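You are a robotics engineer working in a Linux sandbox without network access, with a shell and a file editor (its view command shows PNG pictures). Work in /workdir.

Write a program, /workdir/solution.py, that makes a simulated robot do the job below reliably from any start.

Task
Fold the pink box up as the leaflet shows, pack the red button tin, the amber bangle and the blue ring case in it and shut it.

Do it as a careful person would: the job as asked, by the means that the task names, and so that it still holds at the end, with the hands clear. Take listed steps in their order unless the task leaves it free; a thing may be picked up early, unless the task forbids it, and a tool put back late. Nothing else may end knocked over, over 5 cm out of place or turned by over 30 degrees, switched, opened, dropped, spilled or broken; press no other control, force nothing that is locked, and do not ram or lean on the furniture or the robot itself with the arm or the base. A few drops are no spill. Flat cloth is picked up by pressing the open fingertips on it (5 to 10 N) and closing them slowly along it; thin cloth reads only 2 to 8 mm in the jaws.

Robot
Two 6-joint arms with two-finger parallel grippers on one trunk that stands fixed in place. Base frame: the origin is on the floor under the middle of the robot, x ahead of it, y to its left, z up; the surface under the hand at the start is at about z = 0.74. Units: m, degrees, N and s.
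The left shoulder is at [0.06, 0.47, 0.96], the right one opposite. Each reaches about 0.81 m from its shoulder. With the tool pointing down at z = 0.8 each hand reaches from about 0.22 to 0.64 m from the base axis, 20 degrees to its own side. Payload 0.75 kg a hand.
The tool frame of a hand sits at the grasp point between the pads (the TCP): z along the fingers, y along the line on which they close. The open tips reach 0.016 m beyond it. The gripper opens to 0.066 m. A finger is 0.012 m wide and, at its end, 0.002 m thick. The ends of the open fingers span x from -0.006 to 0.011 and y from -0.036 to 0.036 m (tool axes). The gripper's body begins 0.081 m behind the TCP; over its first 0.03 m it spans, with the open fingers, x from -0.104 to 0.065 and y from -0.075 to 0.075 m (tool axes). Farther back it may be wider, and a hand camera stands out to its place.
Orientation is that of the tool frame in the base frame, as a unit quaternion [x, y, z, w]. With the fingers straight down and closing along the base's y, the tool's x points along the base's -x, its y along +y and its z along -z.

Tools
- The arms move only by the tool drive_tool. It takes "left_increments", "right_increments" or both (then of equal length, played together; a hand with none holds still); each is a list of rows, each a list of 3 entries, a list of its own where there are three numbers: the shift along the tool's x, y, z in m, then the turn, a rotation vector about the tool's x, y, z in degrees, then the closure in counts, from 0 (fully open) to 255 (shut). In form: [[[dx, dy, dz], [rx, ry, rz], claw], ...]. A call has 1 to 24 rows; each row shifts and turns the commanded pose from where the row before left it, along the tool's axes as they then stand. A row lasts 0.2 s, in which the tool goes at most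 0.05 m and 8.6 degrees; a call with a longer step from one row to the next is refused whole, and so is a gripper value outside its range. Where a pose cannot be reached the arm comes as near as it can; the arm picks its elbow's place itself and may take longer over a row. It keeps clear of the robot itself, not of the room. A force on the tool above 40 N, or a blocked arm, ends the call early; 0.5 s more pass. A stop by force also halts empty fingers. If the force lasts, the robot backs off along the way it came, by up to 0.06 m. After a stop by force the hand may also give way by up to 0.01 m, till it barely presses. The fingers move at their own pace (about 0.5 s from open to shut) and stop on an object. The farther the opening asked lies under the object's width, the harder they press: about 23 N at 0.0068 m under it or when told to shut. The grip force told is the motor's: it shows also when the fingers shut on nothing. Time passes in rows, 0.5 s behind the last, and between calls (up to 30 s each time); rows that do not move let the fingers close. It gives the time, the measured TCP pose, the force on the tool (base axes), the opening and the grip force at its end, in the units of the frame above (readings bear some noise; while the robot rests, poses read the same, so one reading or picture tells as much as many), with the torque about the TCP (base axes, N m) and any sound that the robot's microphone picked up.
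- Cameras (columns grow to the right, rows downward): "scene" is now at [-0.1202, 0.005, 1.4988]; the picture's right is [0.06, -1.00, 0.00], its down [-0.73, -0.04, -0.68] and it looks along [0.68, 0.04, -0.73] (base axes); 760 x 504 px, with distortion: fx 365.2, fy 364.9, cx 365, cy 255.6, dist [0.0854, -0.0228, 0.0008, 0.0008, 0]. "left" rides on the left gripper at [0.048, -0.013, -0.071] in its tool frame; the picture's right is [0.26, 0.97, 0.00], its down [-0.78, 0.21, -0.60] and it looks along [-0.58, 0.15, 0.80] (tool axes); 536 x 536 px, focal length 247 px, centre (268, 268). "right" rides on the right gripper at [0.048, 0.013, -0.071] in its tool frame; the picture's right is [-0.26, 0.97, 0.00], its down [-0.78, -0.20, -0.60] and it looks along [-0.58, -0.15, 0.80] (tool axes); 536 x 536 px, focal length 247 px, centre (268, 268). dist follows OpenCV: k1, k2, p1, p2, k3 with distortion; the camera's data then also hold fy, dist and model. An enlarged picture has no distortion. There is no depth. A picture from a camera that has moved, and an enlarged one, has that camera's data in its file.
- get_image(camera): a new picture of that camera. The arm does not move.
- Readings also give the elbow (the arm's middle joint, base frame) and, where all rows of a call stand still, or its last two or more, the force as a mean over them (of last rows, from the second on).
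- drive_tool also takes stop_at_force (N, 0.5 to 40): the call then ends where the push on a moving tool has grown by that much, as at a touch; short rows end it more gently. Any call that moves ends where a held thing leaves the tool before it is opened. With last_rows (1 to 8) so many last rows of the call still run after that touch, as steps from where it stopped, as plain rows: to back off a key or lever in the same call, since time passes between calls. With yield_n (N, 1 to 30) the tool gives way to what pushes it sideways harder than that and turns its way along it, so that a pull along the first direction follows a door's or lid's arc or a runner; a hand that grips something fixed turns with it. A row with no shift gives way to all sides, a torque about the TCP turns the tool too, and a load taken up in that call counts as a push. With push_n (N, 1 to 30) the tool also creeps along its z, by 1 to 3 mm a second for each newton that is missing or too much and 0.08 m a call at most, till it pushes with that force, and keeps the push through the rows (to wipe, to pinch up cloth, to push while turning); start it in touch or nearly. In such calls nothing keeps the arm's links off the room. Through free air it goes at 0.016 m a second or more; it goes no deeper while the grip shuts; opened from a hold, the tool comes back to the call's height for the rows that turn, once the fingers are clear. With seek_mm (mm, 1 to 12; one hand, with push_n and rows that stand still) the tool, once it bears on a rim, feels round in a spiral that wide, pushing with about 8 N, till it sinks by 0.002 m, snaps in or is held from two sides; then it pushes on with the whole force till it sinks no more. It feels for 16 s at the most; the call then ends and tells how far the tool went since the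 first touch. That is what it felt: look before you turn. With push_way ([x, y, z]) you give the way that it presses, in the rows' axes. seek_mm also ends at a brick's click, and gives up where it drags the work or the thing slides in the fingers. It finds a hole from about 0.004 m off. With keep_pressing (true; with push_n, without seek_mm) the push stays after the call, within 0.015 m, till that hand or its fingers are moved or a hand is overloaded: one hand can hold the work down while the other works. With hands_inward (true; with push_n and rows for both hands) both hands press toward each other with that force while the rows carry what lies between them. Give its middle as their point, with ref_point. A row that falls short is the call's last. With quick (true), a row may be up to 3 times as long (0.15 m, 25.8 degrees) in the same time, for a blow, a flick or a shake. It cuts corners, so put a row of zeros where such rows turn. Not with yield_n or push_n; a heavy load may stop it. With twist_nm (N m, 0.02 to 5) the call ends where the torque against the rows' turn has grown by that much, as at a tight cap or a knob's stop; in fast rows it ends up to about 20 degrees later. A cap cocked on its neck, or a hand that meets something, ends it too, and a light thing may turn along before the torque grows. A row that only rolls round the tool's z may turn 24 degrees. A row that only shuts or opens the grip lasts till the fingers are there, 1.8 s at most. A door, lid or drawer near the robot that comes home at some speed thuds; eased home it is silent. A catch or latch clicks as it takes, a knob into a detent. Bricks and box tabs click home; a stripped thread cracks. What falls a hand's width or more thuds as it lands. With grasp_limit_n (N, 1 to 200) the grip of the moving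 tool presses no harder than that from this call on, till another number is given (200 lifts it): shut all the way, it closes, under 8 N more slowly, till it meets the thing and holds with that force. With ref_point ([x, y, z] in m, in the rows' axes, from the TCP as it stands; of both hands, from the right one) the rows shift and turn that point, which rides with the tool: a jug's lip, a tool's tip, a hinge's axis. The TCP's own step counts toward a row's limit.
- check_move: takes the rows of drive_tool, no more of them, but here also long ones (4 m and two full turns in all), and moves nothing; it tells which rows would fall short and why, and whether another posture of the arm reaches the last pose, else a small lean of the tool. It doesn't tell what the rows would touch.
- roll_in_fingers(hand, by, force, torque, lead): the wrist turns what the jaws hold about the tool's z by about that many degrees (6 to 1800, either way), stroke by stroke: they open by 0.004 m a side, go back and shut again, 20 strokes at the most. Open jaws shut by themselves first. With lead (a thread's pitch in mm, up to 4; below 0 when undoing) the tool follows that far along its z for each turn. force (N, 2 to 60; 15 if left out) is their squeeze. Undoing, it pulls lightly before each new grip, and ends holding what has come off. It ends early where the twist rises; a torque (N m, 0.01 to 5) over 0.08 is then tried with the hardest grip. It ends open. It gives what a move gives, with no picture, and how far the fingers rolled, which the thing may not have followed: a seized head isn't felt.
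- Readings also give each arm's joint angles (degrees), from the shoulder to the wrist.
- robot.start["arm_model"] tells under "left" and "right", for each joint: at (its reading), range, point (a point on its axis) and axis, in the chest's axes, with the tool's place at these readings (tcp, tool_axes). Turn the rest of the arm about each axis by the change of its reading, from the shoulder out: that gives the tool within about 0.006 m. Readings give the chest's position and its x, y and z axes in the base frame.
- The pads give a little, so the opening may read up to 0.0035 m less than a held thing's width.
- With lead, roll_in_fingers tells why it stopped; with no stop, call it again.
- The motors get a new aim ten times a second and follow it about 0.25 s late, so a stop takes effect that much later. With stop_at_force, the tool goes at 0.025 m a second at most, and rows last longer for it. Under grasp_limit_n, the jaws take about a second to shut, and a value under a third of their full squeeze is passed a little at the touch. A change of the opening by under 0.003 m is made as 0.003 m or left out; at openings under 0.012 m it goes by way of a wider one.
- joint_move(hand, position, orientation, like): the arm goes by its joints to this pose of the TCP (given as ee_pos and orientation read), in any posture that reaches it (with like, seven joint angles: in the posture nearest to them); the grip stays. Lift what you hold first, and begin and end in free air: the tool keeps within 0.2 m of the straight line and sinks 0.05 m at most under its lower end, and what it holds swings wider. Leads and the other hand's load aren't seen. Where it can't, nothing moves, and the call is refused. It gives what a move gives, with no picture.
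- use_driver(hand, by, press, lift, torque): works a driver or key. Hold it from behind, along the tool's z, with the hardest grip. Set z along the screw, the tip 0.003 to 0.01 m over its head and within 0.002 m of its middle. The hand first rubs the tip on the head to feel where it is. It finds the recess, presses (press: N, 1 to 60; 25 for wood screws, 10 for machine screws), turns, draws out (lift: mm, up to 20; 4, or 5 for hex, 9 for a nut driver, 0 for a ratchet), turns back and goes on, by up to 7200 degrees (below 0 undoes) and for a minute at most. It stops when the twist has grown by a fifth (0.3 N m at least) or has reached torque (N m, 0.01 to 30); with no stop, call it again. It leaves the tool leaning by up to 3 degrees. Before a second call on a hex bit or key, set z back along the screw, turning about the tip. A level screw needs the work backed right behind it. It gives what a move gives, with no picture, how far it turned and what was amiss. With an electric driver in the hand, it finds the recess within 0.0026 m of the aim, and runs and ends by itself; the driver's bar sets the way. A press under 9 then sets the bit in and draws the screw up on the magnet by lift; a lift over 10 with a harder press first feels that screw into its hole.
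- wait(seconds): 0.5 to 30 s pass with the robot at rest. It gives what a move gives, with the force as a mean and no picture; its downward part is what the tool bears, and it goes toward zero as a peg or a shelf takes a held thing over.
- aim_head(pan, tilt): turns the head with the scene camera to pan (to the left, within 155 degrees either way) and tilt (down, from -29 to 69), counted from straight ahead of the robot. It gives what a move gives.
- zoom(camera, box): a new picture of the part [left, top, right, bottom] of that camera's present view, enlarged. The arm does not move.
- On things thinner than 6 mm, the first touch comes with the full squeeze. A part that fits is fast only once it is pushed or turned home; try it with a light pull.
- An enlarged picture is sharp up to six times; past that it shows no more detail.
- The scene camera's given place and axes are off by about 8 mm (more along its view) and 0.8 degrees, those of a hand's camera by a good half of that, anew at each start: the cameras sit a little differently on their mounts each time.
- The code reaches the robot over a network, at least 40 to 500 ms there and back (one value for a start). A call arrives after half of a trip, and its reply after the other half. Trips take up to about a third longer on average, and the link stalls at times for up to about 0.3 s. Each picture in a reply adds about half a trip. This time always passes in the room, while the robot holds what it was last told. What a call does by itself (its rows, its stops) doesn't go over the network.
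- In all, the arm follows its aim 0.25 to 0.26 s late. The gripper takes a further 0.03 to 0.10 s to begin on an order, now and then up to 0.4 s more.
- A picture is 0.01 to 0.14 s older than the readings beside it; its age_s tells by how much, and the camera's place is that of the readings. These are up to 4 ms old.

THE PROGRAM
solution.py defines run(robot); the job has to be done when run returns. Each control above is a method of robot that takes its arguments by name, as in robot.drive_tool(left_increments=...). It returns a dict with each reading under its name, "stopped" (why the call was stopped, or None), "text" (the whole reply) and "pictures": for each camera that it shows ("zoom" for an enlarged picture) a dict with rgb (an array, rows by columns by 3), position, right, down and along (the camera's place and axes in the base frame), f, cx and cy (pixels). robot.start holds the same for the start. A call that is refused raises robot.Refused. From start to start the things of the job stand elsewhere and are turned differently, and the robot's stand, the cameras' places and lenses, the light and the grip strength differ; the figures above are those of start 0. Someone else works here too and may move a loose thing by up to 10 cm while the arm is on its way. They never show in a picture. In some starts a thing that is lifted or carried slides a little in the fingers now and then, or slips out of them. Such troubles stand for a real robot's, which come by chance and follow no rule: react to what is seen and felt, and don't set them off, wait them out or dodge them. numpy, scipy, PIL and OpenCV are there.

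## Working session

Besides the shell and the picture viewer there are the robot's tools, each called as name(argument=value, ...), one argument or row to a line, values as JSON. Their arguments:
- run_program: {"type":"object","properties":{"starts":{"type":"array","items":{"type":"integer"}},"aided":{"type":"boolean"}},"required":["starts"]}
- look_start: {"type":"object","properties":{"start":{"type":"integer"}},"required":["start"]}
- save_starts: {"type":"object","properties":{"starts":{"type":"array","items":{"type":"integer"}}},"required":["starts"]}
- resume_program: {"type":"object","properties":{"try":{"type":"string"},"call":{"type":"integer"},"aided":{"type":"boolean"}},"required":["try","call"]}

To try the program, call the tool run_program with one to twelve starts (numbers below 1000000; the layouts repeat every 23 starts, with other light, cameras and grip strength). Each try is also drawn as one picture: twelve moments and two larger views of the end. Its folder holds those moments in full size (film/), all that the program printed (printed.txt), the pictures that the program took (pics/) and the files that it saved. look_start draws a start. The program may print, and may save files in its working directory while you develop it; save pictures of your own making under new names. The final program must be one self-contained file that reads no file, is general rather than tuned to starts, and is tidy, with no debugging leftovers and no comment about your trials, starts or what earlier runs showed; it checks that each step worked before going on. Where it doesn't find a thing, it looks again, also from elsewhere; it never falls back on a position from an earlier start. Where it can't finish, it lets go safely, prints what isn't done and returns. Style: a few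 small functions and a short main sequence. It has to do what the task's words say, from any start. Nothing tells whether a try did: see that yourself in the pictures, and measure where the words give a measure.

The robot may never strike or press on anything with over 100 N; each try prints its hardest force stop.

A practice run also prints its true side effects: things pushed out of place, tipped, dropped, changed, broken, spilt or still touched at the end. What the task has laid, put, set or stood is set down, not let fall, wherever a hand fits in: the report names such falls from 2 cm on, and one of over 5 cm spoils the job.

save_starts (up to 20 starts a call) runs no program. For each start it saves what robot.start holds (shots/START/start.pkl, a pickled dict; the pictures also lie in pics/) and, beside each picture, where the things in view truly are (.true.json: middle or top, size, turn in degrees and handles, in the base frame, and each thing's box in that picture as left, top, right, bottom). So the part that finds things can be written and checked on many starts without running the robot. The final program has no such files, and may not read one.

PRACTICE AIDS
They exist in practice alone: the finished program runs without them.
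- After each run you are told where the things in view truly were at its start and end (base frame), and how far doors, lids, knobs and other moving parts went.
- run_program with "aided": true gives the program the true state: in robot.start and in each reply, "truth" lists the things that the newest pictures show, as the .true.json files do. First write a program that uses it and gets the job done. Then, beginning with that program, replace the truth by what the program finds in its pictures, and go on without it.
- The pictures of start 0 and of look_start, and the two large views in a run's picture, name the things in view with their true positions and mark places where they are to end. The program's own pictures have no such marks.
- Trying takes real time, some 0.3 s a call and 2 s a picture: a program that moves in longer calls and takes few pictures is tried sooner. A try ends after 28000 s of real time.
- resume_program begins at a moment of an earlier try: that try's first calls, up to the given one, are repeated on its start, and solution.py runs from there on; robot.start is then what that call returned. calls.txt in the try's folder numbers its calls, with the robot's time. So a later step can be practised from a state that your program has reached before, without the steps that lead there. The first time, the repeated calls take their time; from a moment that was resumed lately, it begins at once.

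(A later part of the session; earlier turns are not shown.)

```bash
cd /workdir && cat src/b_vision.py
```

```text
# ---------------------------------------------------------------- pictures


class Picture:
    """One camera picture, with how pink and how bright each pixel is."""

    def __init__(self, data):
        self.data = data
        self.pose = (np.array(data["position"], float),
                     frame(data["along"], np.array(data["down"], float)))
        self.rgb = cv2.GaussianBlur(data["rgb"].astype(np.float32), (0, 0), 0.9)
        r, g, b = cv2.split(self.rgb)
        self.light = (r + g + b) / 3
        self.pink = np.where((r > g) & (b > 0.8 * g), (r + b - 2 * g) / (self.light + 12), 0).astype(np.float32)

    def colours(self):
        """Hue, saturation and brightness, with the table's grey taken as white."""
        top, low = self.rgb.max(2), self.rgb.min(2)
        grey = (top - low < 0.2 * top) & (self.pink < 0.12) & (top > 0.5 * np.percentile(top, 90))
        return cv2.split(cv2.cvtColor(self.rgb / np.median(self.rgb[grey], 0), cv2.COLOR_RGB2HSV))

    def table_point(self, camera, pixel, height):
        c = self.data
        ray = camera[1] @ [(pixel[0] + 0.5 - c["cx"]) / c["f"], (pixel[1] + 0.5 - c["cy"]) / c["f"], 1]
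        return camera[0] + ray * (TABLE + height - camera[0][2]) / min(ray[2], -0.01)

    def project(self, camera, points):
        c, d = self.data, (points - camera[0]) @ camera[1]
        x, y = (d[..., i] / np.maximum(d[..., 2], 0.01) for i in (0, 1))
        if c.get("dist") is not None:
            k1, k2, p1, p2, k3 = c["dist"]
            r2 = np.minimum(x * x + y * y, 2.5)
            g = 1 + k1 * r2 + k2 * r2**2 + k3 * r2**3
            x, y = x * g + 2 * p1 * x * y + p2 * (r2 + 2 * x * x), y * g + p1 * (r2 + 2 * y * y) + 2 * p2 * x * y
        return np.stack([c["f"] * x + c["cx"] - 0.5, c.get("fy", c["f"]) * y + c["cy"] - 0.5], -1)

    def silhouette(self, camera, angles):
        mask = np.zeros(self.light.shape, np.uint8)
        for name, pose in panel_poses(angles).items():
            outline = put(pose, PANELS[name][3])
            if ((outline - camera[0]) @ camera[1][:, 2]).max() > 0.01:
                corners = np.clip(self.project(camera, outline), -8000, 8000)
                cv2.fillPoly(mask, [np.round(corners * 4).astype(np.int32)], 1, shift=2)
        return mask

    def levels(self, mask):
        """How pink the card and its surroundings are, and the light below which a pixel is the robot."""
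        card = (mask > 0) & (self.pink > 0.2)
        if card.sum() < 200:
            return 0.35, 0.0, 50.0
        light = np.median(self.light[card])
        rest = (mask == 0) & (self.light > 0.45 * light) & (self.pink < 0.2)
        return np.median(self.pink[card]), np.median(self.pink[rest]) if rest.any() else 0.0, 0.36 * light


def sample(image, pixels):
    p = pixels.astype(np.float32).reshape(len(pixels), -1, 2)
    return cv2.remap(image, p[..., 0], p[..., 1], cv2.INTER_LINEAR).reshape(pixels.shape[:-1])


def card_edges(picture, camera, angles, reach):
    """For each panel: its rim points on the silhouette, the card's edge seen next to them and the normals."""
    mask = picture.silhouette(camera, angles)
    card, rest, dark = picture.levels(mask)
    level, steps, found = (card + rest) / 2, np.arange(-reach - 5.0, reach + 6), {}
    for name, pose in panel_poses(angles).items():
        points, ways = RIMS[name]
        face = np.sign((camera[0] - put(pose, points[0])) @ pose[1][:, 2])
        points = points + 0.0009 * face * Z
        p = picture.project(camera, put(pose, points))
        d = picture.project(camera, put(pose, points + 1e-4 * ways)) - p
        n = face * np.stack([-d[:, 1], d[:, 0]], 1) / (np.linalg.norm(d, axis=1, keepdims=True) + 1e-12)
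        ok = (p > 3).all(1) & (p < np.array(mask.shape[::-1]) - 4).all(1)
        ok &= (put(pose, points) - camera[0]) @ camera[1][:, 2] > 0.02
        ok &= ~sample(mask, p[:, None] + np.array([3, 6, 10])[:, None] * n[:, None]).any(1)
        if not ok.any():
            continue
        points, p, n = points[ok], p[ok], n[ok]
        lines = p[:, None] + steps[:, None] * n[:, None]
        pink, light, i = sample(picture.pink, lines), sample(picture.light, lines), np.arange(5, len(steps) - 6)
        on = pink > level
        edge = on[:, i - 4] & on[:, i - 2] & on[:, i] & ~on[:, i + 1] & ~on[:, i + 3] & ~on[:, i + 5]
        edge &= (light[:, i - 3] > dark) & (light[:, i + 5] > dark) & (pink[:, i - 3] < card + 0.35)
        rows = np.flatnonzero(edge.any(1))
        if len(rows):
            j = i[np.where(edge[rows], abs(steps[i] + 0.5), 1e9).argmin(1)]
            shift = steps[j] + (pink[rows, j] - level) / (pink[rows, j] - pink[rows, j + 1])
            found[name] = points[rows], p[rows] + shift[:, None] * n[rows], n[rows]
    return found


def fit_card(picture, camera, angles, covariance, reaches):
    """Fit the camera's pose in the box frame and the fold angles: their change, its covariance, the points that agree."""
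    prior, y = np.linalg.inv(covariance), np.zeros(len(covariance))

    def state(y):
        return nudge(camera, y), {name: angles[name] + np.degrees(a) for name, a in zip(CREASES, y[6:])}

    def misfit(y):
        at, folds = state(y)
        poses = panel_poses(folds)
        return np.concatenate([[]] + [((picture.project(at, put(poses[name], points)) - seen) * n).sum(1)
                                      for name, (points, seen, n) in found.items()])

    for reach in reaches:
        found, spread = card_edges(picture, *state(y), reach), max(0.5, reach / 4)
        e = misfit(y)
        J = np.stack([(misfit(y + d) - e) / 1e-5 for d in 1e-5 * np.eye(len(y))], 1)
        for _ in range(3):
            weight = 1 / (1 + (e / spread) ** 2) / (3 * spread) ** 2
            information = J.T @ (J * weight[:, None]) + prior
            y = y - np.linalg.solve(information, J.T @ (weight * e) + prior @ y)
            e = misfit(y)
    return y, np.linalg.inv(information), int((abs(e) < 1.5).sum())


CELL = 0.004
PLAN = np.stack(np.meshgrid(np.arange(0.1, 0.9, CELL), np.arange(-0.7, 0.7, CELL), [TABLE], indexing="ij"), -1)[:, :, 0]


def find_card(picture, camera, angles, place, spread):
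    """Search the table for the outline of the box, turned within `spread` degrees: its score and (x, y, yaw)."""
    evidence = np.where(picture.pink > 0.17, 1.0, np.where(picture.light > 0.55 * np.median(picture.light), -1, 0))
    seen, eye, near, found = sample(evidence, picture.project(camera, PLAN)), camera[0], place[:2], []
    for yaw in place[2] + np.radians(np.arange(-spread, spread, 3)):
        shape = np.zeros((171, 171))
        for name, pose in panel_poses(angles).items():
            rays = put(comp(standing([*near, yaw]), pose), PANELS[name][3]) - eye
            cells = (eye[:2] + rays[:, :2] * (TABLE - eye[2]) / rays[:, 2:] - near) / CELL + 85
            cv2.fillPoly(shape, [np.round(cells[:, ::-1]).astype(np.int32)], 1)
        score = cv2.filter2D(seen, -1, shape, borderType=cv2.BORDER_CONSTANT)
        found.append((score.max(), *PLAN[np.unravel_index(score.argmax(), score.shape)][:2], yaw))
    return max(found)


def find_folds(picture, camera, angles, choices):
    """Among some angles of some folds, those that best explain the card's outline and the cut edges seen on it."""
    card, rest, dark = picture.levels(picture.silhouette(camera, angles))
    scale = picture.data["f"] / np.linalg.norm(camera[0])
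    pink = np.clip((picture.pink - rest) / (card - rest), 0, 1).astype(np.float32)
    size = 2 * int(0.002 * scale) + 3
    filled = cv2.morphologyEx(pink, cv2.MORPH_CLOSE, np.ones((size, size)))
    robot = cv2.morphologyEx((picture.light < dark) * (pink < 0.9) * 1.0, cv2.MORPH_OPEN, np.ones((size, size)))
    area, lines = (2 * filled - 1) * (1 - robot), cv2.GaussianBlur(filled - pink, (0, 0), 0.0007 * scale)

    def score(choice):
        folds = {**angles, **choice}
        poses = panel_poses(folds)
        cuts = np.vstack([put(poses[panel], CUTS[panel]) for panel in CUTS])
        cuts = picture.project(camera, cuts[~hidden(camera[0], cuts, poses)])
        return area[picture.silhouette(camera, folds) > 0].sum() + 2e-5 * scale**2 * sample(lines, cuts).sum()

    return max((dict(zip(choices, values)) for values in product(*choices.values())), key=score)


def card_match(picture, camera, angles):
    """The share of the card that is seen where it should be, and the share of what is seen that strays beyond."""
    mask = picture.silhouette(camera, angles)
    card, rest, dark = picture.levels(mask)
    pink = (picture.pink > (card + rest) / 2) & (picture.light > dark)
    patches = cv2.connectedComponents(cv2.erode(pink.astype(np.uint8), np.ones((3, 3))))[1]
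    joined = np.isin(patches, patches[mask > 0]) & (patches > 0)
    strays = joined & (cv2.dilate(mask, np.ones((9, 9))) == 0)
    return (pink & (mask > 0)).sum() / max(mask.sum(), 1), strays.sum() / max(joined.sum(), 1)


def find_thing(picture, camera, thing):
    """Where a thing stands, as (x, y, yaw, height), from the outline of its colour; None if no outline fits it."""
    def misfit(x):
        corners = picture.project(camera, put(standing(x), thing.corners) + x[3] * Z)
        return np.r_[((corners @ ways).max(0) + x[4] - seen) * pixel, x[3] / 3, x[4] * pixel / 2, x[2] / 1e5] * 1000

    hue, colour, light = picture.colours()
    mask = ((hue - thing.hues[0]) % 360 < thing.hues[1] - thing.hues[0]) & (colour > thing.colour) & (light > 0.22)
    mask = cv2.medianBlur(mask.astype(np.uint8), 3)
    fringe = int(thing.fringe * picture.data["f"] * abs(camera[1][2, 2]) / (camera[0][2] - TABLE)) | 1
    for step, size in ((cv2.MORPH_CLOSE, fringe // 2 | 1), (cv2.MORPH_OPEN, fringe)):
        mask = cv2.morphologyEx(mask, step, cv2.getStructuringElement(cv2.MORPH_ELLIPSE, (size, size)))
    ways, fits = np.array([rot(Z, a)[:2, 0] for a in range(0, 360, 10)]).T, []
    patches = cv2.connectedComponents(cv2.dilate(mask, np.ones((9, 9))))[1] * mask
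    for patch in np.flatnonzero(np.bincount(patches.ravel())[1:] > 40) + 1:
        hull = cv2.convexHull(np.argwhere(patches.T == patch).astype(np.int32))[:, 0]
        middle = picture.table_point(camera, hull.mean(0), 0.01)
        pixel, seen = (middle - camera[0]) @ camera[1][:, 2] / picture.data["f"], (hull @ ways).max(0)
        if 0.0008 < cv2.contourArea(hull) * pixel**2 < 0.006:
            fits += [least_squares(misfit, [*middle[:2], yaw, 0, 0], loss="soft_l1", x_scale=mm(1, 1, 50, 1, 1000))
                     for yaw in (0, 0.5, 1)]
    best = min(fits, key=lambda fit: fit.cost, default=None)
    return best.x[:4] if best and best.cost < 60 else None


def finger_edges(picture, camera, reach):
    """The open fingers' outline in a hand camera: rows of two corners and a pixel seen between them."""
    rows, steps = [], np.arange(-reach - 3.0, reach + 4)
    for corners in (finger(1), finger(-1)):
        p = picture.project(camera, corners)
        hull = cv2.convexHull(p.astype(np.float32), returnPoints=False)[:, 0]
        for a, b in zip(hull, np.roll(hull, -1)):
            length = np.linalg.norm(p[b] - p[a])
            if min(a, b) > 3 or length < 8:
                continue
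            d = (p[b] - p[a]) / length
            n = np.array([d[1], -d[0]]) * np.sign((p[a] - p.mean(0)) @ [d[1], -d[0]])
            starts = p[a] + np.arange(3, length - 2, 3)[:, None] * d
            for start, v in zip(starts, sample(picture.light, starts[:, None] + steps[:, None] * n)):
                j = ((v[2:] - v[:-2]) / (v[2:] + v[:-2] + 20))[2:-2].argmax() + 3
                if v[j + 3] > 1.6 * v[j - 3] + 10:
                    at = np.interp((v[j - 3] + v[j + 3]) / 2, np.maximum.accumulate(v[j - 3:j + 4]), steps[j - 3:j + 4])
                    rows.append((*corners[a], *corners[b], *(start + at * n)))
    return np.array(rows).reshape(-1, 8)


def find_mount(picture, told):
    """Where a hand camera really sits on its tool, from the open fingers that it sees."""
    def misfit(x):
        a = picture.project(nudge(told, x), edges[:, :3])
        d, seen = picture.project(nudge(told, x), edges[:, 3:6]) - a, edges[:, 6:] - a
        e = (d[:, 0] * seen[:, 1] - d[:, 1] * seen[:, 0]) / np.linalg.norm(d, axis=1) / max(reach / 4, 0.5)
        return np.r_[np.sign(e) * np.sqrt(np.log1p(e**2)) / 2, x / mm(3, 3, 7, 4, 4, 4)]

    x = np.zeros(6)
    for reach in (30, 20, 12, 8, 5, 3):
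        edges = finger_edges(picture, nudge(told, x), reach)
        x = least_squares(misfit, x, x_scale=0.001, max_nfev=8).x
    return nudge(told, x)
```

```bash
cd /workdir && cat src/e_fold.py
```

```text
# ---------------------------------------------------------------- sliding the box about


def leaning(hand, point, closing, least=0):
    """Tool axes in the base frame that lean away from the shoulder just enough to reach a point."""
    d = point - shoulder(hand)
    for lean in range(least, 42, 3):
        axes = aim(lean, np.degrees(np.arctan2(d[1], d[0])), closing)
        if joints_for(hand, (point - axes @ TIP, axes))[1] > 0.025:
            break
    return axes


def slide(g, goal, force=12):
    """Press a fingertip of each hand on the flat card and slide the box to (x, y, yaw)."""
    start = g.belief.place
    count = int(np.abs((goal - start) * [1, 1, 0.3]).max() / 0.008) + 2
    boxes = [standing(start + t * (goal - start)) for t in np.linspace(0, 1, count)]
    ways, tips = {}, {}
    for hand, along in zip(HANDS, (155, -155)):
        spot = min((mm(across, along, 2) for across in (0, -55, 55)),
                   key=lambda spot: max(abs(put(box, spot)[0] - 0.37) for box in boxes))
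        points = [put(box, spot) for box in boxes]
        axes = leaning(hand, max(points, key=lambda p: np.linalg.norm(p - shoulder(hand))), 90)
        tips[hand] = lowest(axes, 0)
        ways[hand] = [(p - axes @ tips[hand], axes) for p in points]
        g.travel(hand, (ways[hand][0][0] + 0.008 * Z, axes), 0)
    g.drive({hand: g.plan(hand, way[:1], -force * Z, tips[hand]) for hand, way in ways.items()})
    plans = {}
    for hand, way in ways.items():
        g.say("pressed", hand, tips[hand])
        d, level = way[-1][0] - way[0][0], (put(g.tool(hand), tips[hand])[2] - TABLE - 0.002) * Z
        push = force * (0.3 * d / max(np.linalg.norm(d), 0.005) - Z)
        plans[hand] = g.plan(hand, [(p + level, R) for p, R in way], push, tips[hand])
    g.drive(plans, rest=2)
    for hand in HANDS:
        g.say("slid", hand, tips[hand])
    g.drive({hand: g.plan(hand, [g.tool(hand), (g.tool(hand)[0] + 0.03 * Z, g.tool(hand)[1])]) for hand in HANDS})
    g.belief.x[Belief.BOX] = goal


def take_edge(g, hand, pose, wide=0.034):
    """Come down astride the top edge of a standing panel and grip it."""
    g.travel(hand, (pose[0] - 0.035 * pose[1][:, 2], pose[1]), wide, height=0.09)
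    g.settle(hand, [pose], within=0.002)
    g.grip(hand, 0, grasp_limit_n=15, rest=6)


def leave_edge(g, hand, wide=0.02):
    g.grip(hand, wide, grasp_limit_n=200, rest=2)
    g.shift(hand, -0.04 * g.arms[hand].pose[1][:, 2])


def carry(g, wall, goal):
    """Grip a standing wall and slide the box to (x, y, yaw) by it; tells which hand holds it."""
    hand, spot, along = {"far": ("right", mm(118, 0, 0), 90), "near": ("right", mm(-118, 0, 0), 90),
                         "front": ("left", mm(0, 110, 3), 0)}[wall]
    top = put(panel_poses(g.belief.angles)[wall], spot)
    start = g.belief.place
    boxes = [standing(start + t * (goal - start)) for t in np.linspace(0, 1, 5)]
    grips = [aim(lean, along, along + turn) for lean in (0, 15, 30) for turn in (90, -90)]
    way = max(([comp(box, (top - axes @ TIP, axes)) for box in boxes] for axes in grips),
              key=lambda way: min(comfort(hand, way), 10))
    take_edge(g, hand, way[0])
    g.settle(hand, way[1:], within=0.002, step=0.012, turn=3)
    g.belief.x[Belief.BOX] = goal
    return hand


def bring(g, x, y):
    """Bring the box to a place, square to the robot."""
    def there():
        off = g.belief.place - goal
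        return np.hypot(off[0], off[1]) < 0.012 and abs(off[2]) < np.radians(4)

    def shove():
        angles, place = g.belief.angles, g.belief.place
        walls = [wall for wall in ("near", "far") if angles[wall] > 62]
        if angles["back"] > 12 or angles["inner"] > 80 and place[1] > 0.08:
            walls = ["front"]
        if walls:
            leave_edge(g, carry(g, walls[-1] if min(x, place[0]) < 0.335 else walls[0], goal), 0.034)
        else:
            slide(g, goal)

    goal = np.array([x, y, 0.0])
    if not there():
        g.until(lambda: g.survey() and there(), shove, "the box does not slide", tries=6)


def hold(g, hand, spot, axes, force=12):
    """Press the card down with the shut fingers, and stay."""
    tip = lowest(axes, 0)
    g.travel(hand, g.at(spot + 0.008 * Z, axes, tip), 0)
    g.move(hand, [g.at(spot, axes, tip)], push=-force * Z, point=tip, step=0.003)
    g.say("hold", hand, tip)


def let_go(g, hand, rise=0.07):
    g.move(hand, [g.tool(hand)], rest=0)
    g.shift(hand, rise * Z)


# ---------------------------------------------------------------- folding a flat panel up


class Pinch:
    """One hand astride a crease: one finger presses beside it, the other takes the panel up by its edge."""

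    def __init__(self, g, hand, name, along, width, side):
        self.g, self.hand, self.width, self.side = g, hand, width, side
        _, at, self.out, _ = PANELS[name]
        self.crease = at + along * abs(np.cross(Z, self.out))
        self.foot, self.opening, self.tilt, self.flat, self.height = self.crease, OPEN, 0, -2.2, 0.002
        self.extra = 0

    def pose(self, tilt, opening=OPEN, lift=0.0):
        axes = rot(np.cross(self.out, Z), tilt) @ frame(-Z, self.side * self.out)
        lift += self.height + 0.0021 * max(np.sin(np.radians(tilt)), 0)
        return self.g.at(self.foot + lift * Z, axes, pad(-self.side, opening))

    def press(self, tilts, widths, force=None, turn=2, **options):
        """Go through these tilts and openings about the pressing finger; a slanting tip presses less, or it digs in."""
        g, hand = self.g, self.hand
        force = force or np.interp(tilts[-1], (15, 40), (21, 16))
        if g.move(hand, list(map(self.pose, tilts, widths)), push=-(force + self.extra) * Z,
                  point=pad(-self.side, widths[-1]), turn=turn, **options):
            self.extra = np.clip(self.extra + 0.8 * (force - g.force(hand)[2]), -8, 8)
        self.tilt, self.opening = tilts[-1], g.opening(hand)
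        self.foot = g.where(hand, pad(-self.side, self.opening)) * [1, 1, 0]

    def meet_edge(self):
        """Learn the tilt at which one finger is on the card and the other on the table, and slide that up to the edge."""
        def feel(inward):
            pose = self.pose(self.flat - 4, wide, 0.004)
            g.move(hand, [(pose[0] + 0.001 * inward * ahead, pose[1])], push=-3 * Z + min(inward, 3) * ahead,
                   point=outer, step=0.002, rest=2)
            g.say("felt", hand, outer)
            return g.where(hand, outer)

        g, hand, wide = self.g, self.hand, self.opening
        outer, ahead = pad(self.side, wide), g.belief.box()[1] @ -self.out
        table = feel(0)[2]
        self.press([2], [wide], 18)
        self.height = g.where(hand, pad(-self.side, wide))[2]
        self.flat = 2 + np.degrees((table - g.where(hand, outer)[2]) / wide)
        for inward in (0, 10, 14, 18, 22):
            if (feel(inward) - self.crease) @ self.out < self.width - 0.003:
                break
        self.foot = g.where(hand, pad(-self.side, wide)) * [1, 1, 0]

    def shut(self, tilt, least, ahead=0.0, squeeze=9, turn=2):
        """Close the jaws a step about the pressing finger; tells how far they went."""
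        before, self.g.arms[self.hand].opening = self.opening, max(self.opening - 0.013, least)
        self.press([tilt], [max(before - ahead, least)], turn=turn, grasp_limit_n=squeeze, rest=2)
        self.g.say(f" b{tilt:.1f} x{self.extra:.0f}", self.hand, pad(self.side, self.opening))
        return before - self.opening

    def bite(self, gap):
        """Close on the edge of a flat panel, and set the outer finger hard on the table to take it as low as can be."""
        self.shut(self.flat, gap, 0, 12)
        self.g.arms[self.hand].opening = self.opening - 0.004
        self.press([self.flat - 1.5], [self.opening], grasp_limit_n=9, rest=2)
        self.shut(self.flat, gap)

    def lift(self, gap):
        """Hold the edge by friction and tilt the hand, for as long as the edge stays on the finger."""
        for tilt in (self.tilt + 2, self.tilt + 6, 12, 21, 30, 38, 46):
            if self.shut(tilt, gap, 0, *((9, 2) if tilt < 15 else (7, 3))) > 0.0105:
                return
        self.g.call("wait", seconds=6)

    def wipe(self, gap, angle, goal):
        """Let the edge slide up the closing finger and bend the panel over with it; tells whether it would slide."""
        most = min(goal - 90, 46)
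        tilts, across = np.linspace(self.tilt, most, 7), np.radians(np.linspace(max(angle, 57), 90, 7))
        last = gap * np.sin(np.radians(goal)) / np.sin(np.radians(goal - most))
        tilts, widths = [*tilts, most], [*(gap * np.cos(np.radians(tilts)) + self.width * np.cos(across) + 0.001), last]
        self.g.arms[self.hand].opening = self.opening
        for part in (slice(0, 1), slice(1, 3), slice(3, 5), slice(5, 7), slice(7, 8)):
            self.press(tilts[part], widths[part], turn=3, openings=widths[part], grasp_limit_n=12, rest=3)
            self.g.say(f"wiped x{self.extra:.0f}", self.hand, pad(self.side, self.opening))
            if self.opening > widths[part][-1] + 0.006:
                break
        self.g.call("wait", seconds=8)
        return self.tilt > 5

    def release(self):
        """Open, and stand the hand up before it rises, so that the card does not cling to the pressing tip."""
        g, hand = self.g, self.hand
        g.say("held")
        self.extra = 0
        self.press([self.tilt], [self.opening], 8, rest=0)
        g.arms[hand].opening = min(self.opening + 0.004, OPEN)
        self.press([self.tilt], [OPEN], 8, openings=[OPEN], grasp_limit_n=200, rest=2)
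        self.press([min(self.tilt, 20)], [OPEN], 8, turn=4)
        g.shift(hand, 0.065 * Z)

    def stroke(self, angle, goal):
        """Bend the panel on from the angle at which it rests, and let it go."""
        g, hand, flat = self.g, self.hand, angle < 5
        span = self.width * np.cos(np.radians(angle)) + (0 if flat else 0.004 + angle / 15000)
        gap = min(OPEN - span, 0.018 if flat else 0.024)
        self.foot, self.opening = self.crease - (gap - 0.005 * flat) * self.out, min(gap + span, OPEN)
        g.travel(hand, self.pose(-2, self.opening, 0.065), self.opening)
        g.settle(hand, [self.pose(-6 if flat else -1.5, self.opening, 0.01)])
        if flat:
            self.meet_edge()
        self.press([self.flat + min(angle / 5, 3)], [self.opening], step=0.002)
        if flat:
            self.bite(gap)
        elif angle < 30:
            self.shut(self.tilt, gap, 0.004)
        if angle < 30 or not self.wipe(gap, angle, goal):
            self.lift(gap)
        self.release()


def fold_up(g, name, place, along, width, side, goal, least):
    """Bend a panel up to `goal`, stroke by stroke, until it rests at `least` degrees or more."""
    def stroke():
        bring(g, *place)
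        Pinch(g, "right", name, along, width, side).stroke(max(g.belief.angles[name], 0), goal)

    bring(g, *place)
    g.until(lambda: g.survey({name: (0, 110)})[name] >= least, stroke, f"the {name} panel does not stay up", tries=9)


def fold_side_walls(g):
    fold_up(g, "far", (0.34, -0.15), -0.02, 0.052, -1, 154, 84)
    fold_up(g, "near", (0.39, -0.15), -0.02, 0.052, 1, 154, 84)


def fold_wings_and_flap(g):
    """The wings have to stand square to go in; the flap has to spring out, so that it holds the lid shut."""
    fold_up(g, "near wing", (0.395, -0.01), -0.214, 0.0443, 1, 160, 83)
    fold_up(g, "far wing", (0.35, -0.01), -0.214, 0.0443, -1, 160, 83)
    fold_up(g, "flap", (0.35, -0.01), 0, 0.0443, -1, 108, 45)


# ---------------------------------------------------------------- ears


def fold_ear(g, wall, end, goal=150, radius=0.036):
    """Grip the ear by its top edge, turn it well past square about its crease and let it come back."""
    s, e = (1 if wall == "far" else -1), (1 if end == "front" else -1)
    name = f"{wall} {end} ear"

    def pose(angle, flip):
        way = rot(Z, s * e * angle) @ (e * Y)
        return g.at(mm(s * 86.3, e * 72.7, 36) + radius * way, frame(-Z, flip * np.cross(Z, way)))

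    turns = np.linspace(g.belief.angles[name], goal, 12)
    flip = max((1, -1), key=lambda flip: comfort("right", [pose(angle, flip) for angle in turns]))
    first = pose(turns[0], flip)
    spot = put(panel_poses(g.belief.angles)[name], mm(s * 124, e * 72.7, 0) + e * radius * Y)
    take_edge(g, "right", g.at(spot * [1, 1, 0] + 0.036 * Z, g.belief.box()[1].T @ first[1]))
    g.say("gripped", "right")
    g.move("right", [pose(angle, flip) for angle in turns], rest=2)
    g.say("turned", "right")
    g.call("wait", seconds=5)
    g.move("right", [pose(angle, flip) for angle in np.linspace(goal, 85, 5)], rest=0)
    leave_edge(g, "right")
    g.belief.expect(name, 85, 5)


def fold_ears(g, wall, x):
    """Fold both ears of a side wall while the left hand holds the blank down."""
    def open_ends(angles):
        return [end for end in ("back", "front") if angles[f"{wall} {end} ear"] < 72]

    def fold():
        bring(g, x, -0.15)
        hold(g, "left", mm(-58 * s, 167, 2), aim(30, -82 + 13 * s, 150))
        for end in open_ends(g.belief.angles):
            fold_ear(g, wall, end)
        let_go(g, "left")

    s = 1 if wall == "far" else -1
    folds = {f"{wall} back ear": (-24, 110), f"{wall} front ear": (-24, 110), wall: (70, 100)}
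    g.until(lambda: not open_ends(g.survey(folds)), fold, f"the {wall} ears do not stay in")


def fold_all_ears(g):
    fold_ears(g, "near", 0.385)
    fold_ears(g, "far", 0.33)
```

```bash
cd /workdir && cat src/f_front.py src/g_lid.py
```

```text
# ---------------------------------------------------------------- the front wall


class Fork:
    """The left hand astride the front wall, closing along the box's length.

    A step is the place of one fingertip (y, z), the hand's lean out over the front and its opening, in mm and degrees.
    """

    def __init__(self, g, across=0):
        self.g, self.across = g, across

    def pose(self, side, y, z, lean, opening):
        return self.g.at(mm(self.across, y, z), rot(X, -lean) @ frame(-Z, Y), pad(side, opening / 1000))

    def come(self, side, *steps):
        self.g.travel("left", self.pose(side, *steps[0]), steps[0][3] / 1000, height=0.13)
        self.g.settle("left", [self.pose(side, *step) for step in steps[1:]], within=0.0015)

    def go(self, side, *steps, press=0, rest=2, **options):
        self.g.move("left", [self.pose(side, *step) for step in steps], openings=[step[3] / 1000 for step in steps],
                    push=-press * Z, point=pad(side, steps[-1][3] / 1000), step=0.008, turn=3, rest=rest, **options)
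        self.g.say("fork", "left", pad(side, self.g.opening("left")))

    def lift(self, *angles):
        """Carry the front's free edge on the outer finger, from one angle of the wall to another."""
        steps = []
        for angle in np.linspace(*angles, 9):
            lean = np.clip(88 - angle, 4, 40)
            a, b = np.radians([angle, lean + 5])
            steps.append((76 + 108 * np.cos(a) - 18 * np.sin(b), max(108 * np.sin(a) - 18 * np.cos(b), 2), lean, 40))
        self.go(1, *steps)


def start_front(g):
    """Tip the box by its far wall to get a finger under the front, and bend that up far enough to stay off the table."""
    carry(g, "far", np.array([0.32, -0.115, 0]))
    held, fork = g.arms["right"].pose, Fork(g, 55)
    g.move("right", [(held[0] + 0.024 * Z, held[1])], step=0.006, rest=2)
    g.say("tipped", "right")
    fork.come(1, (215, 25, 40, 40), (200, 4, 40, 40))
    fork.go(1, (174, 3, 40, 40))
    g.move("right", [held], push=-7 * Z, step=0.006)
    fork.lift(6, 42)
    g.call("wait", seconds=5)
    fork.lift(42, 14)
    fork.go(1, (205, 14, 40, 40), (215, 60, 40, 40))
    g.move("right", [held], rest=0)
    leave_edge(g, "right", 0.034)


def crease_top(g):
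    """Stand the front up, then press it flat with the inner finger while the outer one folds its top up."""
    fork = Fork(g)
    fork.come(1, (215, 40, 40, 40), (200, 6, 40, 40))
    fork.lift(10, 86)
    g.call("wait", seconds=5)
    fork.go(-1, (68, 80, 2, 44), (96, 55, 0, 44))
    fork.go(-1, (101, 32, 0, 42), (110, 20, 0, 40))
    fork.go(-1, (115, 10, 0, 36), (116, 2, 0, 34), press=8)
    fork.go(-1, (116, 2, 0, 20), press=12)
    fork.go(-1, (116, 2, -16, 13), press=12, grasp_limit_n=14)
    g.call("wait", seconds=8)
    fork.go(-1, (116, 2, -4, 50), press=6, grasp_limit_n=200)
    fork.go(-1, (108, 25, 0, 56), (100, 60, 0, 66), (100, 100, 0, 66))


def roll_front(g):
    """The inner finger brings the front up by its bent top, then rolls the inner wall down while the outer one backs it."""
    fork = Fork(g)
    fork.come(-1, (180, 75, 46, 42), (152, 40, 46, 42))
    fork.go(-1, (140, 38, 46, 42), (126, 48, 46, 42), (112, 57, 46, 42), (95, 64, 46, 42))
    fork.go(-1, (76, 67, 46, 42))
    fork.go(-1, (60, 66, 46, 42))
    fork.go(1, (78, 34, 46, 42))
    fork.go(1, (77, 30, 40, 42), press=2)
    fork.go(1, (77, 28, 34, 42), press=4)
    fork.go(1, (77, 26, 28, 40), press=5, grasp_limit_n=20)
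    fork.go(1, (77, 24, 22, 36), press=5)
    fork.go(1, (77, 22, 12, 26), press=4)
    fork.go(1, (77, 22, 2, 16), press=4)
    for _ in range(5):
        fork.go(1, (77, 17, 4, 0), rest=3, grasp_limit_n=200)
        if g.opening("left") < 0.0105:
            break
        g.call("wait", seconds=5)
        fork.go(1, (78, 17, 4, 24))
        fork.go(1, (77, 11, 4, 24))
        fork.go(1, (77, 11, 8, 0), rest=3)
    for lean, press in ((3, 6), (0, 12), (-2, 18), (-4, 24), (-4, 28), (-5, 32), (-6, 36)):
        if g.clicks >= 2 or g.opening("left") > 0.018 or g.force("left")[2] > 33:
            break
        fork.go(1, (77, 19, lean, 0), press=press, rest=3, grasp_limit_n=200)
    g.move("left", [g.tool("left")])
    leave_edge(g, "left", 0.03)


def fold_front(g):
    """Fold the front wall up and roll its inner half over the ears until both tabs click."""
    def backed(action):
        hold(g, "right", mm(0, -46, 2), aim(35, 90, 90), 15)
        action(g)
        let_go(g, "right")

    def locked():
        if g.clicks >= 2:
            for name, angle in (("front", 89.5), ("top", 82), ("inner", 97.5), ("far", 90), ("near", 90)):
                g.belief.expect(name, angle, 0.5)
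            return g.survey({ear: (80, 100) for ear in CREASES if ear.endswith("back ear")})
        g.survey(folds)

    folds = {"front": (0, 90), "top": (0, 90), "inner": (0, 90)}
    g.until(lambda: g.survey({"front": (0, 60)})["front"] > 7, lambda: start_front(g), "the front does not come up")
    g.mark("started")
    g.until(lambda: g.survey({"front": (0, 90), "top": (0, 90)})["top"] > 30, lambda: backed(crease_top),
            "the front's top does not bend")
    g.mark("creased")
    g.until(locked, lambda: backed(roll_front), "the front's tabs do not click home")
# ---------------------------------------------------------------- the lid


def on_lid(back, lid, out):
    """The point on the outside of the lid that lies `out` mm from its crease, at these fold angles."""
    return put(panel_poses({"back": back, "lid": lid})["lid"], mm(0, -128.3 - out, -1))


def on_flap(back, lid, flap, depth=-1):
    """The point of the flap that lies 30 mm from its crease."""
    return put(panel_poses({"back": back, "lid": lid, "flap": flap})["flap"], mm(0, -300.5, depth))


def raise_lid(g, top=58):
    """Lift the lid by its flap, so that it stays off the table."""
    def pose(back):
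        taut = rot(X, -back) @ mm(0, -min(back / 3, 3), 0)
        return g.at(on_flap(back, 0, flap, 0) + taut, rot(X, 90 - flap - 0.9 * back) @ aim(0, 0, 90))

    flap, start = g.belief.angles["flap"], g.belief.angles["back"]
    take_edge(g, "right", pose(start))
    g.move("right", [pose(back) for back in np.linspace(start, top, 9)], step=0.015, rest=2)
    g.say("raised", "right")
    g.call("wait", seconds=5)
    g.move("right", [pose(back) for back in np.linspace(top, 25, 4)], step=0.015, rest=0)
    leave_edge(g, "right")


def pusher(g, point, lean, opening=0):
    return g.at(point, aim(lean, 90, 90), pad(1, opening))


def straddle(g, lid, gap=0):
    """The open right hand with one fingertip on the lid and the other `gap` mm behind the back wall's top."""
    slope = np.radians(90 - lid)
    lean = 90 - lid + np.degrees(np.arcsin((13 * np.cos(slope) - gap * np.sin(slope)) / 66))
    return g.at(mm(0, -76.7 - gap, 41.6), aim(lean, 90, 90), pad(-1))


def push_lid(g, *poses, **options):
    g.move("right", poses, step=0.012, turn=3, rest=2, **options)
    g.say("lid", "right", pad(1, g.opening("right")))
    if np.linalg.norm(g.force("right")) > 16:
        raise Trouble("the lid jams")


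def swing_lid(g):
    """Get under the lid and push it up and over until its wings are in the box."""
    g.travel("right", pusher(g, mm(0, -310, 14), 42), 0, height=0.2)
    push_lid(g, *(pusher(g, on_lid(back, 0, out), lean) for back, out, lean in
                  ((5, 128, 42), (14, 124, 49), (26, 120, 55), (44, 114, 56), (62, 106, 55), (76, 96, 52))))
    push_lid(g, pusher(g, on_lid(84, 4, 70), 48, OPEN), pusher(g, on_lid(90, 10, 52), 47, OPEN), openings=[OPEN, OPEN])
    for lid, out, lean in ((25, 54, 48), (38, 57, 46), (48, 58, 44)):
        push_lid(g, pusher(g, on_lid(90, lid, out), lean, OPEN))


def push_back(g):
    """Stand the back wall up under a lid that is bent already, so that the wings ride over the ears."""
    def pose(back, opening=0):
        return g.at(on_lid(back, 0, -6), aim(45, 90, 90), pad(-1, opening))

    g.travel("right", pusher(g, mm(0, -160, 25), 43), 0, height=0.2)
    for backs in ((40, 52, 64), (76,), (90,)):
        push_lid(g, *map(pose, backs))
    push_lid(g, pose(90, OPEN), openings=[OPEN])


def tuck_flap(g, flap=114):
    """The left fingertip bends the flap in and takes it behind the front wall while the lid comes down."""
    def tucker(lid, flap):
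        return g.at(on_flap(90, lid, flap), aim(46, -90, 0))

    push_lid(g, straddle(g, 57, -1.5))
    g.belief.expect("back", 90, 1)
    g.belief.expect("lid", 56, 3)
    g.move("left", [g.tool("left")], rest=0)
    g.move("left", [g.at(mm(0, 110, 80), aim(46, -90, 0)), g.at(mm(0, 115, 135), aim(46, -90, 0))])
    if not g.measure({"lid": (40, 76), "flap": (10, 90)}, 0.09):
        raise Trouble("the lid has not come over")
    lid, rest = g.belief.angles["lid"], g.belief.angles["flap"]
    g.move("left", [tucker(lid - 1, angle) for angle in np.linspace(rest - 20, flap, 6)], step=0.008, rest=2)
    g.say("tucked", "left")
    for goal in (77, 79, 81):
        lids = np.linspace(lid, goal, int(goal - lid) // 4 + 2)[1:]
        g.drive({"left": g.plan("left", [tucker(min(angle, 78), flap) for angle in lids]),
                 "right": g.plan("right", [straddle(g, angle) for angle in lids])}, rest=2)
        g.say("both", "left")
        g.belief.expect("flap", flap, 3)
        lid, place = goal, g.belief.place
        if g.measure({"lid": (54, 86)}) and g.belief.angles["lid"] > 72.5:
            g.belief.x[Belief.BOX] = place
            break
    g.shift("left", mm(0, 50, 25))
    push_lid(g, straddle(g, 84))
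    push_lid(g, straddle(g, 92))
    g.call("wait", seconds=8)
    g.say("shut")
    g.shift("right", mm(0, -15, 30))
    g.shift("right", 0.13 * Z)
    for name, angle in (("back", 88), ("lid", 92), ("flap", 87)):
        g.belief.expect(name, angle, 1)


def shut_box(g):
    def close():
        bring(g, 0.36, -0.04)
        hold(g, "left", mm(0, 70.5, 54.5), aim(46, -90, 0), 16)
        if g.belief.angles["back"] < 14:
            raise_lid(g)
        (push_back if g.belief.angles["lid"] > 30 else swing_lid)(g)
        tuck_flap(g)

    def shut():
        angles = g.survey({"lid": (0, 100), "back": (0, 92), "flap": (30, 95)})
        return angles["back"] + angles["lid"] > 174

    g.until(shut, close, "the lid does not stay shut")
```

```bash
cd /workdir && cat src/h_things.py src/i_main.py dev/debug.py dev/mk.sh dev/sum.sh dev/brief.sh dev/part.sh dev/refit.py dev/env.py dev/sub.py
```

```text
# ---------------------------------------------------------------- moving the things

LEANS = (0, 13, -13, 26, -26, 39, -39)
ASIDE = [np.array([x, y]) for x in np.arange(0.3, 0.57, 0.02) for y in np.arange(0.19, 0.36, 0.02)]


def spot_thing(g, thing):
    """Where a thing stands, and points of the table that other things take up."""
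    for hand in HANDS:
        g.park(hand)
    picture = g.close_up([[x, y, TABLE] for x in (0.22, 0.7) for y in (-0.13, 0.44)])
    camera = g.belief.camera("scene", picture)
    place = find_thing(picture, camera, thing)
    for x, y in ((0.3, 0.3), (0.3, 0.05), (0.45, 0.15), (0.45, 0.35)):
        if place is None:
            g.travel("left", (np.array([x, y, TABLE + 0.2]), aim(0, 0, 90)), OPEN)
            place = see_thing(g, thing)
    if place is None:
        raise Trouble(f"the {thing.name} is not to be seen")
    hue, colour, light = picture.colours()
    taken = PLAN[sample(((colour > 0.3) & (light > 0.3) & (hue < 300)) * 1.0, picture.project(camera, PLAN + 0.01 * Z)) > 0.9]
    taken = taken[np.linalg.norm(taken[:, :2] - place[:2], axis=1) > 0.042]
    g.say(f"spotted {thing.name}", thing=thing, place=place)
    return place, cKDTree(np.vstack([taken, put(g.belief.box(), card_points(g.belief.angles))])[:, :2])


def see_thing(g, thing):
    picture = g.picture("left")
    return find_thing(picture, g.belief.camera("left", picture, g.joints("left")), thing)


def holding(thing, place, lean):
    """The pose of the tool that holds a thing which stands at (x, y, yaw)."""
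    axes = rot(Y, lean) @ aim(0, 0, 90)
    return comp(standing(place), (thing.grip - axes @ TIP, axes))


def ease(thing, place, lean):
    """How easily the left arm holds a thing there and lifts it."""
    p, R = holding(thing, place, lean)
    return min(comfort("left", [(p, R), (p + 0.08 * Z, R)]), 8)


def choose_grip(thing, place, taken):
    """The way round and the lean at which the arm is at ease and the fingers have room."""
    def merit(choice):
        fingers = put(holding(thing, *choice), np.vstack([finger(side, thing.wide, length) for side in (1, -1)
                                                          for length in (0.015, 0.03, 0.045)]))
        room = min(1000 * taken.query(fingers[:, :2])[0].min(), 12)
        return 5 * ease(thing, *choice) + 2 * room - abs(choice[1]) + np.cos(choice[0][2])

    turns = np.radians(np.arange(0, 360, 90 if thing.square else 30)) + place[2] * thing.square
    return max(((np.r_[place[:2], turn], lean) for turn in turns for lean in LEANS), key=merit)


def holds(g, thing):
    return abs(g.opening("left") - thing.width) < min(0.7 * thing.width, 0.008)


def pick(g, thing, place, lean):
    """Come over a thing, line up on it with the hand's camera and grip it."""
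    for _ in range(4):
        p, R = holding(thing, place, lean)
        g.travel("left", (p - 0.055 * R[:, 2], R), thing.wide, height=0.1 if g.arms["left"].pose[0][2] > 0.86 else 0)
        seen = see_thing(g, thing)
        g.say(f"over {thing.name}", thing=thing, place=seen)
        if seen is None or np.linalg.norm(seen[:2] - place[:2]) > 0.03:
            raise Trouble(f"the {thing.name} has moved")
        turn = (seen[2] - place[2] + np.pi / 4) % (np.pi / 2) - np.pi / 4
        off, place = np.linalg.norm(seen[:2] - place[:2]), np.r_[seen[:2], place[2] + turn * thing.square]
        if off < 0.006:
            break
    p, R = holding(thing, place, lean)
    g.settle("left", [(p - 0.03 * R[:, 2], R)], within=0.0015)
    g.move("left", [(p, R)], step=0.01, rest=2)
    g.grip("left", 0, grasp_limit_n=18, rest=7)
    g.say("picked", "left")
    if not holds(g, thing):
        raise Trouble(f"the {thing.name} is not in the fingers")


def set_down(g, thing, place, lean, height):
    """Carry the held thing low, at this height, and stand it at (x, y, yaw)."""
    p, R = holding(thing, place, lean)
    if not (g.travel("left", (p + height * Z, R), height=height) and holds(g, thing)
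            and g.move("left", [(p + 0.002 * Z, R)], step=0.012, rest=2)):
        raise Trouble(f"the {thing.name} slipped out")
    g.say("set", "left")
    g.grip("left", min(thing.width + 0.014, OPEN), grasp_limit_n=200, rest=3)
    g.shift("left", -0.07 * R[:, 2])


def put_aside(g, thing, place, taken):
    """Move a thing to a free spot left of the box, within easy reach."""
    def merit(goal):
        room = min(taken.query(goal[:2])[0], 0.075)
        reach = max(np.linalg.norm(goal[:2] - shoulder("left")[:2]) - 0.53, 0)
        return ease(thing, goal, lean) / 100 + room - reach - 0.05 * np.linalg.norm(goal[:2] - place[:2])

    place, lean = choose_grip(thing, place, taken)
    goal = max((np.r_[spot, place[2]] for spot in ASIDE), key=merit)
    pick(g, thing, place, lean)
    set_down(g, thing, goal, lean, 0.038)


def clear_table(g):
    """Take the things out of the way of the folding."""
    def aside():
        seen[:] = spot_thing(g, thing)
        return seen[0][1] > 0.165 or seen[0][0] > 0.57

    seen = []
    for thing in THINGS:
        g.until(aside, lambda: put_aside(g, thing, *seen), f"the {thing.name} stays in the way", tries=5)


def pack(g, thing, slack, tries):
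    """Put a thing in the box, within `slack` of its place and clear of where the wings and the flap come."""
    def inside():
        g.survey()
        seen[:] = spot_thing(g, thing)
        corners = put(comp(inv(g.belief.box()), standing(seen[0])), thing.corners)[:, :2]
        return ((corners > mm(-78, -73)).all() and (corners < mm(78, 60)).all()
                and np.linalg.norm(corners.mean(0) - thing.slot[:2]) < slack)

    def put_in():
        place, lean = choose_grip(thing, *seen)
        if abs(lean) > 15:
            return put_aside(g, thing, *seen)
        pick(g, thing, place, lean)
        set_down(g, thing, np.r_[put(g.belief.box(), thing.slot)[:2], g.belief.place[2]], lean, 0.07)

    seen = []
    g.until(inside, put_in, f"the {thing.name} does not go in", tries)


def pack_things(g):
    bring(g, 0.35, 0.03)
    for thing in THINGS:
        with suppress(Trouble):
            pack(g, thing, 0.025, 5)
    for thing in THINGS:
        pack(g, thing, 0.1, 3)
# ---------------------------------------------------------------- the job


def learn_hands(g):
    """Look at the flat blank with each hand from several sides, to learn how far the arms are off their readings."""
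    x, y, _ = g.belief.place
    for hand, s in (("right", -1), ("left", 1)):
        middle = np.array([np.clip(x, 0.35, 0.4), s * max(s * y, -0.05), TABLE])
        for point, axes in ((mm(-60, 60 * s, 110), aim(15, -90 * s, 90)), (mm(-50, 40 * s, 90), aim(35, -110 * s, 90 - 50 * s)),
                            (mm(20, 50 * s, 80), aim(25, -20 * s, 90 - 90 * s))):
            g.move(hand, [(middle + point - axes @ TIP, axes)], rest=3)
            g.say(f"looked {g.look(hand)}")
        g.park(hand)


def find_blank(g):
    for hand in HANDS:
        g.park(hand)
    g.call("aim_head", pan=0, tilt=54)
    g.scene = g.picture("scene")
    g.search({}, 180)
    g.survey()
    learn_hands(g)


def place_blank(g):
    g.survey()
    bring(g, 0.34, -0.15)
    learn_hands(g)
    g.belief.trust_scene()


STEPS = (("finding the blank", find_blank), ("making room", clear_table), ("placing the blank", place_blank),
         ("the side walls", fold_side_walls), ("the ears", fold_all_ears), ("the front wall", fold_front),
         ("the wings and the flap", fold_wings_and_flap), ("packing", pack_things), ("shutting the lid", shut_box))


def run(robot):
    g, left = Rig(robot), list(STEPS)
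    try:
        while left:
            left[0][1](g)
            del left[0]
    except (Trouble, robot.Refused) as trouble:
        print(f"Stopped because {trouble}. Not done: {', '.join(name for name, _ in left)}.")
    g.withdraw()
import pickle, traceback, time
np.set_printoptions(precision=4, suppress=True, linewidth=170)
LOG = open('log.txt', 'w')
def log(*a): print(*a, file=LOG); LOG.flush()
NAMES={'front wall':'front','wall top':'top','inner wall':'inner','back wall':'back','lid':'lid','lid flap':'flap','left side':'far','right side':'near','left front ear':'far front ear','left back ear':'far back ear','right front ear':'near front ear','right back ear':'near back ear','left lid wing':'far wing','right lid wing':'near wing'}
def short(k): return k if ' ' not in k else k[0]+''.join(w[0] for w in k.split()[1:]).upper()
def overlay(pic,camera,ang):
    im=pic.data['rgb'][...,::-1].copy()
    for k,T in panel_poses(ang).items(): cv2.polylines(im,[np.round(np.clip(pic.project(camera,put(T,PANELS[k][3])),-4000,4000)*8).astype(np.int32)],True,(0,255,0),1,cv2.LINE_AA,3)
    return im
class Dev(Rig):
    def __init__(s,robot):
        s.T={}; s.last={}; s.n=0; s.k=0
        if robot.start['time_s']>0:
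            st=pickle.load(open('/workdir/dev/state.pkl','rb')); s.__dict__.update(st); s.belief=Belief(); s.belief.__dict__.update(st['belief']); s.scene=Picture(st['scene']); s.arms={h:Arm(None) for h in HANDS}; [s.arms[h].__dict__.update(st['arms'][h]) for h in HANDS]; s.robot=robot; s.readings.update(robot.start)
        else: super().__init__(robot)
        s.note(robot.start)
    def note(s,r):
        for t in r.get('truth',[]): s.T[t['name'].replace('pink box ','')]=t
    def call(s,c,**a):
        r=super().call(c,**a); s.n+=1; s.note(r)
        if r.get('stopped'): log('   STOP',s.n,r['stopped'][:110])
        for l in r['text'].split('\n'):
            if any(w in l for w in('sound','heard','click','thud','short','out of reach')): log('   TEXT',s.n,l[:150])
        return r
    def mark(s,name):
        st={k:v for k,v in s.__dict__.items() if k not in('robot','say')}; st['belief']=dict(s.belief.__dict__); st['arms']={h:dict(a.__dict__) for h,a in s.arms.items()}; st['scene']=s.scene.data; st['readings']={k:v for k,v in s.readings.items() if k!='pictures'}
        pickle.dump(st,open(f'state_{s.n}.pkl','wb')); log('== mark',name,'call',s.n,'t',s.readings['time_s'])
    def true_angles(s): return {NAMES[k]:t['now'] for k,t in s.T.items() if k in NAMES}
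    def measure(s,folds,*a):
        s.folds=folds; s.before=dict(s.belief.__dict__,x=s.belief.x.copy(),P=s.belief.P.copy()); return super().measure(folds,*a)
    def say(s,tag,h=None,F=TIP,picture=None,thing=None,place=None):
        b=s.T.get('pink box'); B=s.belief.box(); o=f'{s.n} {tag:7s}'
        if h:
            T=comp(inv(B),s.tool(h)); o+=f" {h[0]} {(put(T,F)*1000).round(1)} F{(B[1].T@s.force(h)).round(0)} op{s.opening(h)*1000:.0f}/{s.readings[h+'_gripper_force']:.0f}"
        if picture:
            o+=' '+' '.join(f"<{short(k)} {s.belief.angles[k]:.0f}/{s.true_angles().get(k,-99):.0f}>" for k in s.folds)+f" at{(s.belief.place*[1000,1000,57.3]).round().astype(int)}"
            cv2.imwrite(f'fit_{s.n}.jpg',overlay(picture,s.belief.view('scene',picture),s.belief.angles))
            pickle.dump((dict(picture.data,rgb=cv2.imencode('.png',picture.data['rgb'])[1]),s.before,s.folds,s.true_angles()),open(f'fit_{s.n}.pkl','wb'))
        if thing:
            t=s.T.get(thing.name); o+=' none' if place is None else f" {(place*[1000,1000,57.3,1000]).round().astype(int)}"+(f" err{((place[:2]-t['centre'][:2])*1000).round()} {(np.degrees(place[2])-t['yaw']+45)%90-45:.0f} tilt{t['tilt']}" if t else '')
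        o+=' '+' '.join(f'{short(k)}={v:.0f}' if abs(v)>9 else f'{short(k)}={v}' for k,v in s.true_angles().items() if abs(v)>2.5 and abs(v-s.last.get(k,0))>1.5); s.last=s.true_angles()
        if b: o+=f" box{((np.array(b['centre'])-B[0])*1000).round().astype(int)}{(b['yaw']-np.degrees(s.belief.x[38]))%360-180:.0f} {b['tilt'] or ''}"
        log(o)
    def snap(s,P=None,r=0.1):
        P=put(s.belief.box(),np.zeros(3) if P is None else P); return s.close_up([P-r*Y,P+r*Y])
def steps(g,a=0,b=9):
    for i in range(a,b):
        STEPS[i][1](g); g.mark(f'after {i} {STEPS[i][0]}')
def run(robot):
    g=Dev(robot)
    try: main(g)
    except Exception: log(traceback.format_exc()[-700:])
    g.mark('end')
#!/bin/bash
cat /workdir/src/[a-y]_*.py /workdir/dev/debug.py - > /workdir/solution.py
#!/bin/bash
# sum.sh n: marks, troubles and stops of the last n runs
cd /workdir; for d in $(ls -d runs/* | tail -${1:-1}); do echo "## $d: $(grep '== mark after' $d/log.txt | sed 's/== mark after \([0-9]\).* call \([0-9]*\).*/\1@\2/' | tr '\n' ' ')"; grep -e TROUBLE -e STOP -e thud -e 'Trouble:' -e Error $d/log.txt | grep -v 'left the tool' | sed 's/stopped in row//; s/the force on the tool passed its limit//; s/(the readings.*//; s/ box\[.*//' | cut -c1-110 | head -${2:-12}; done
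#!/bin/bash
# brief.sh [run]: the log without the fine steps
cd /workdir; d=${1:-$(ls -d runs/* | tail -1)}
grep -v -e felt -e ' b[-0-9]' -e wiped -e held -e 'measured.*[0-9]  at' -e slid -e pressed -e looked $d/log.txt | cut -c1-${2:-135}
#!/bin/bash
# part.sh from to [run]: the log between two calls
cd /workdir; d=${3:-$(ls -d runs/* | tail -1)}
awk -v a=$1 -v b=$2 '{n=($1=="STOP"||$1=="TEXT")?$2:$1} n+0>=a && n+0<=b' $d/log.txt | grep -v -e felt -e slid -e pressed | cut -c1-125
exec(open('/workdir/dev/env.py').read())
import pickle,time
for f in sys.argv[1:]:
    data,before,folds,truth=pickle.load(open(f,'rb'))
    if not folds: continue
    pic=Picture(dict(data,rgb=cv2.imdecode(data['rgb'],1)))
    g=Rig.__new__(Rig); g.belief=Belief(); g.belief.__dict__.update(before); g.close_up=lambda p:pic
    t=time.time(); ok=g.measure(folds)
    print(f[5:],ok,' '.join(f"<{short(k)} {g.belief.angles[k]:.0f}/{truth.get(k,-99):.0f}>" for k in folds),f'{time.time()-t:.1f}s')
    cv2.imwrite('pics/refit.png',overlay(pic,g.belief.view('scene',pic),g.belief.angles))
import os,json,sys,glob;os.chdir('/tmp')
for f in sorted(glob.glob('/workdir/src/[a-y]_*.py'))+['/workdir/dev/debug.py']: exec(compile(open(f).read(),f,'exec'))
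os.chdir('/workdir'); sys.path.insert(0,'/workdir/dev')
from mont import mont
def load(f):
    c=json.load(open(f+'.json')); c={k:(np.array(v) if isinstance(v,list) else v) for k,v in c.items()}
    c['rgb']=cv2.imread(f+'.png')[...,::-1].copy(); return c
def body(op=OPEN):
    def box(x0,x1,y0,y1,b0,b1):
        g=np.stack(np.meshgrid(np.linspace(x0,x1,int((x1-x0)/6)+2),np.linspace(y0,y1,int((y1-y0)/6)+2),np.linspace(b0,b1,int((b1-b0)/6)+2)),-1).reshape(-1,3); g[:,2]=16-g[:,2]; return g/1000
    P={'rail':box(-35,35,-77,77,90,140),'cube':box(30,66,-20,20,68,100),'d405':box(-118,-35,-25,25,120,180),'wrist':box(-35,35,-35,35,140,250)}
    P['fing']=np.vstack([finger(s,op,l)[4:] for s in(1,-1) for l in np.arange(0.001,0.075,0.004)])
    return P
def gap(A,B,oa=0,ob=0):
    from scipy.spatial import cKDTree
    a,b=body(oa),body(ob); r=min((cKDTree(put(A,p)).query(put(B,q))[0].min(),k,l) for k,p in a.items() for l,q in b.items()); return round(r[0]*1000),r[1],r[2]
def cardgap(A,ang,op=0,skip=()):
    from scipy.spatial import cKDTree
    out={}
    for k,T in panel_poses(ang).items():
        if k in skip: continue
        o=PANELS[k][3]; c=o.mean(0); t=cKDTree(put(T,np.vstack([c+(RIMS[k][0]-c)*f for f in np.linspace(0.05,1,12)])))
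        for l,q in body(op).items():
            d=t.query(put(A,q))[0].min()*1000
            if d<8: out[short(k)+':'+l]=round(d)
    return out
def sub(f,*pairs):
    s=open('/workdir/src/'+f).read()
    for a,b in pairs:
        assert s.count(a)==1,(f,s.count(a),a)
        s=s.replace(a,b)
    open('/workdir/src/'+f,'w').write(s)
```

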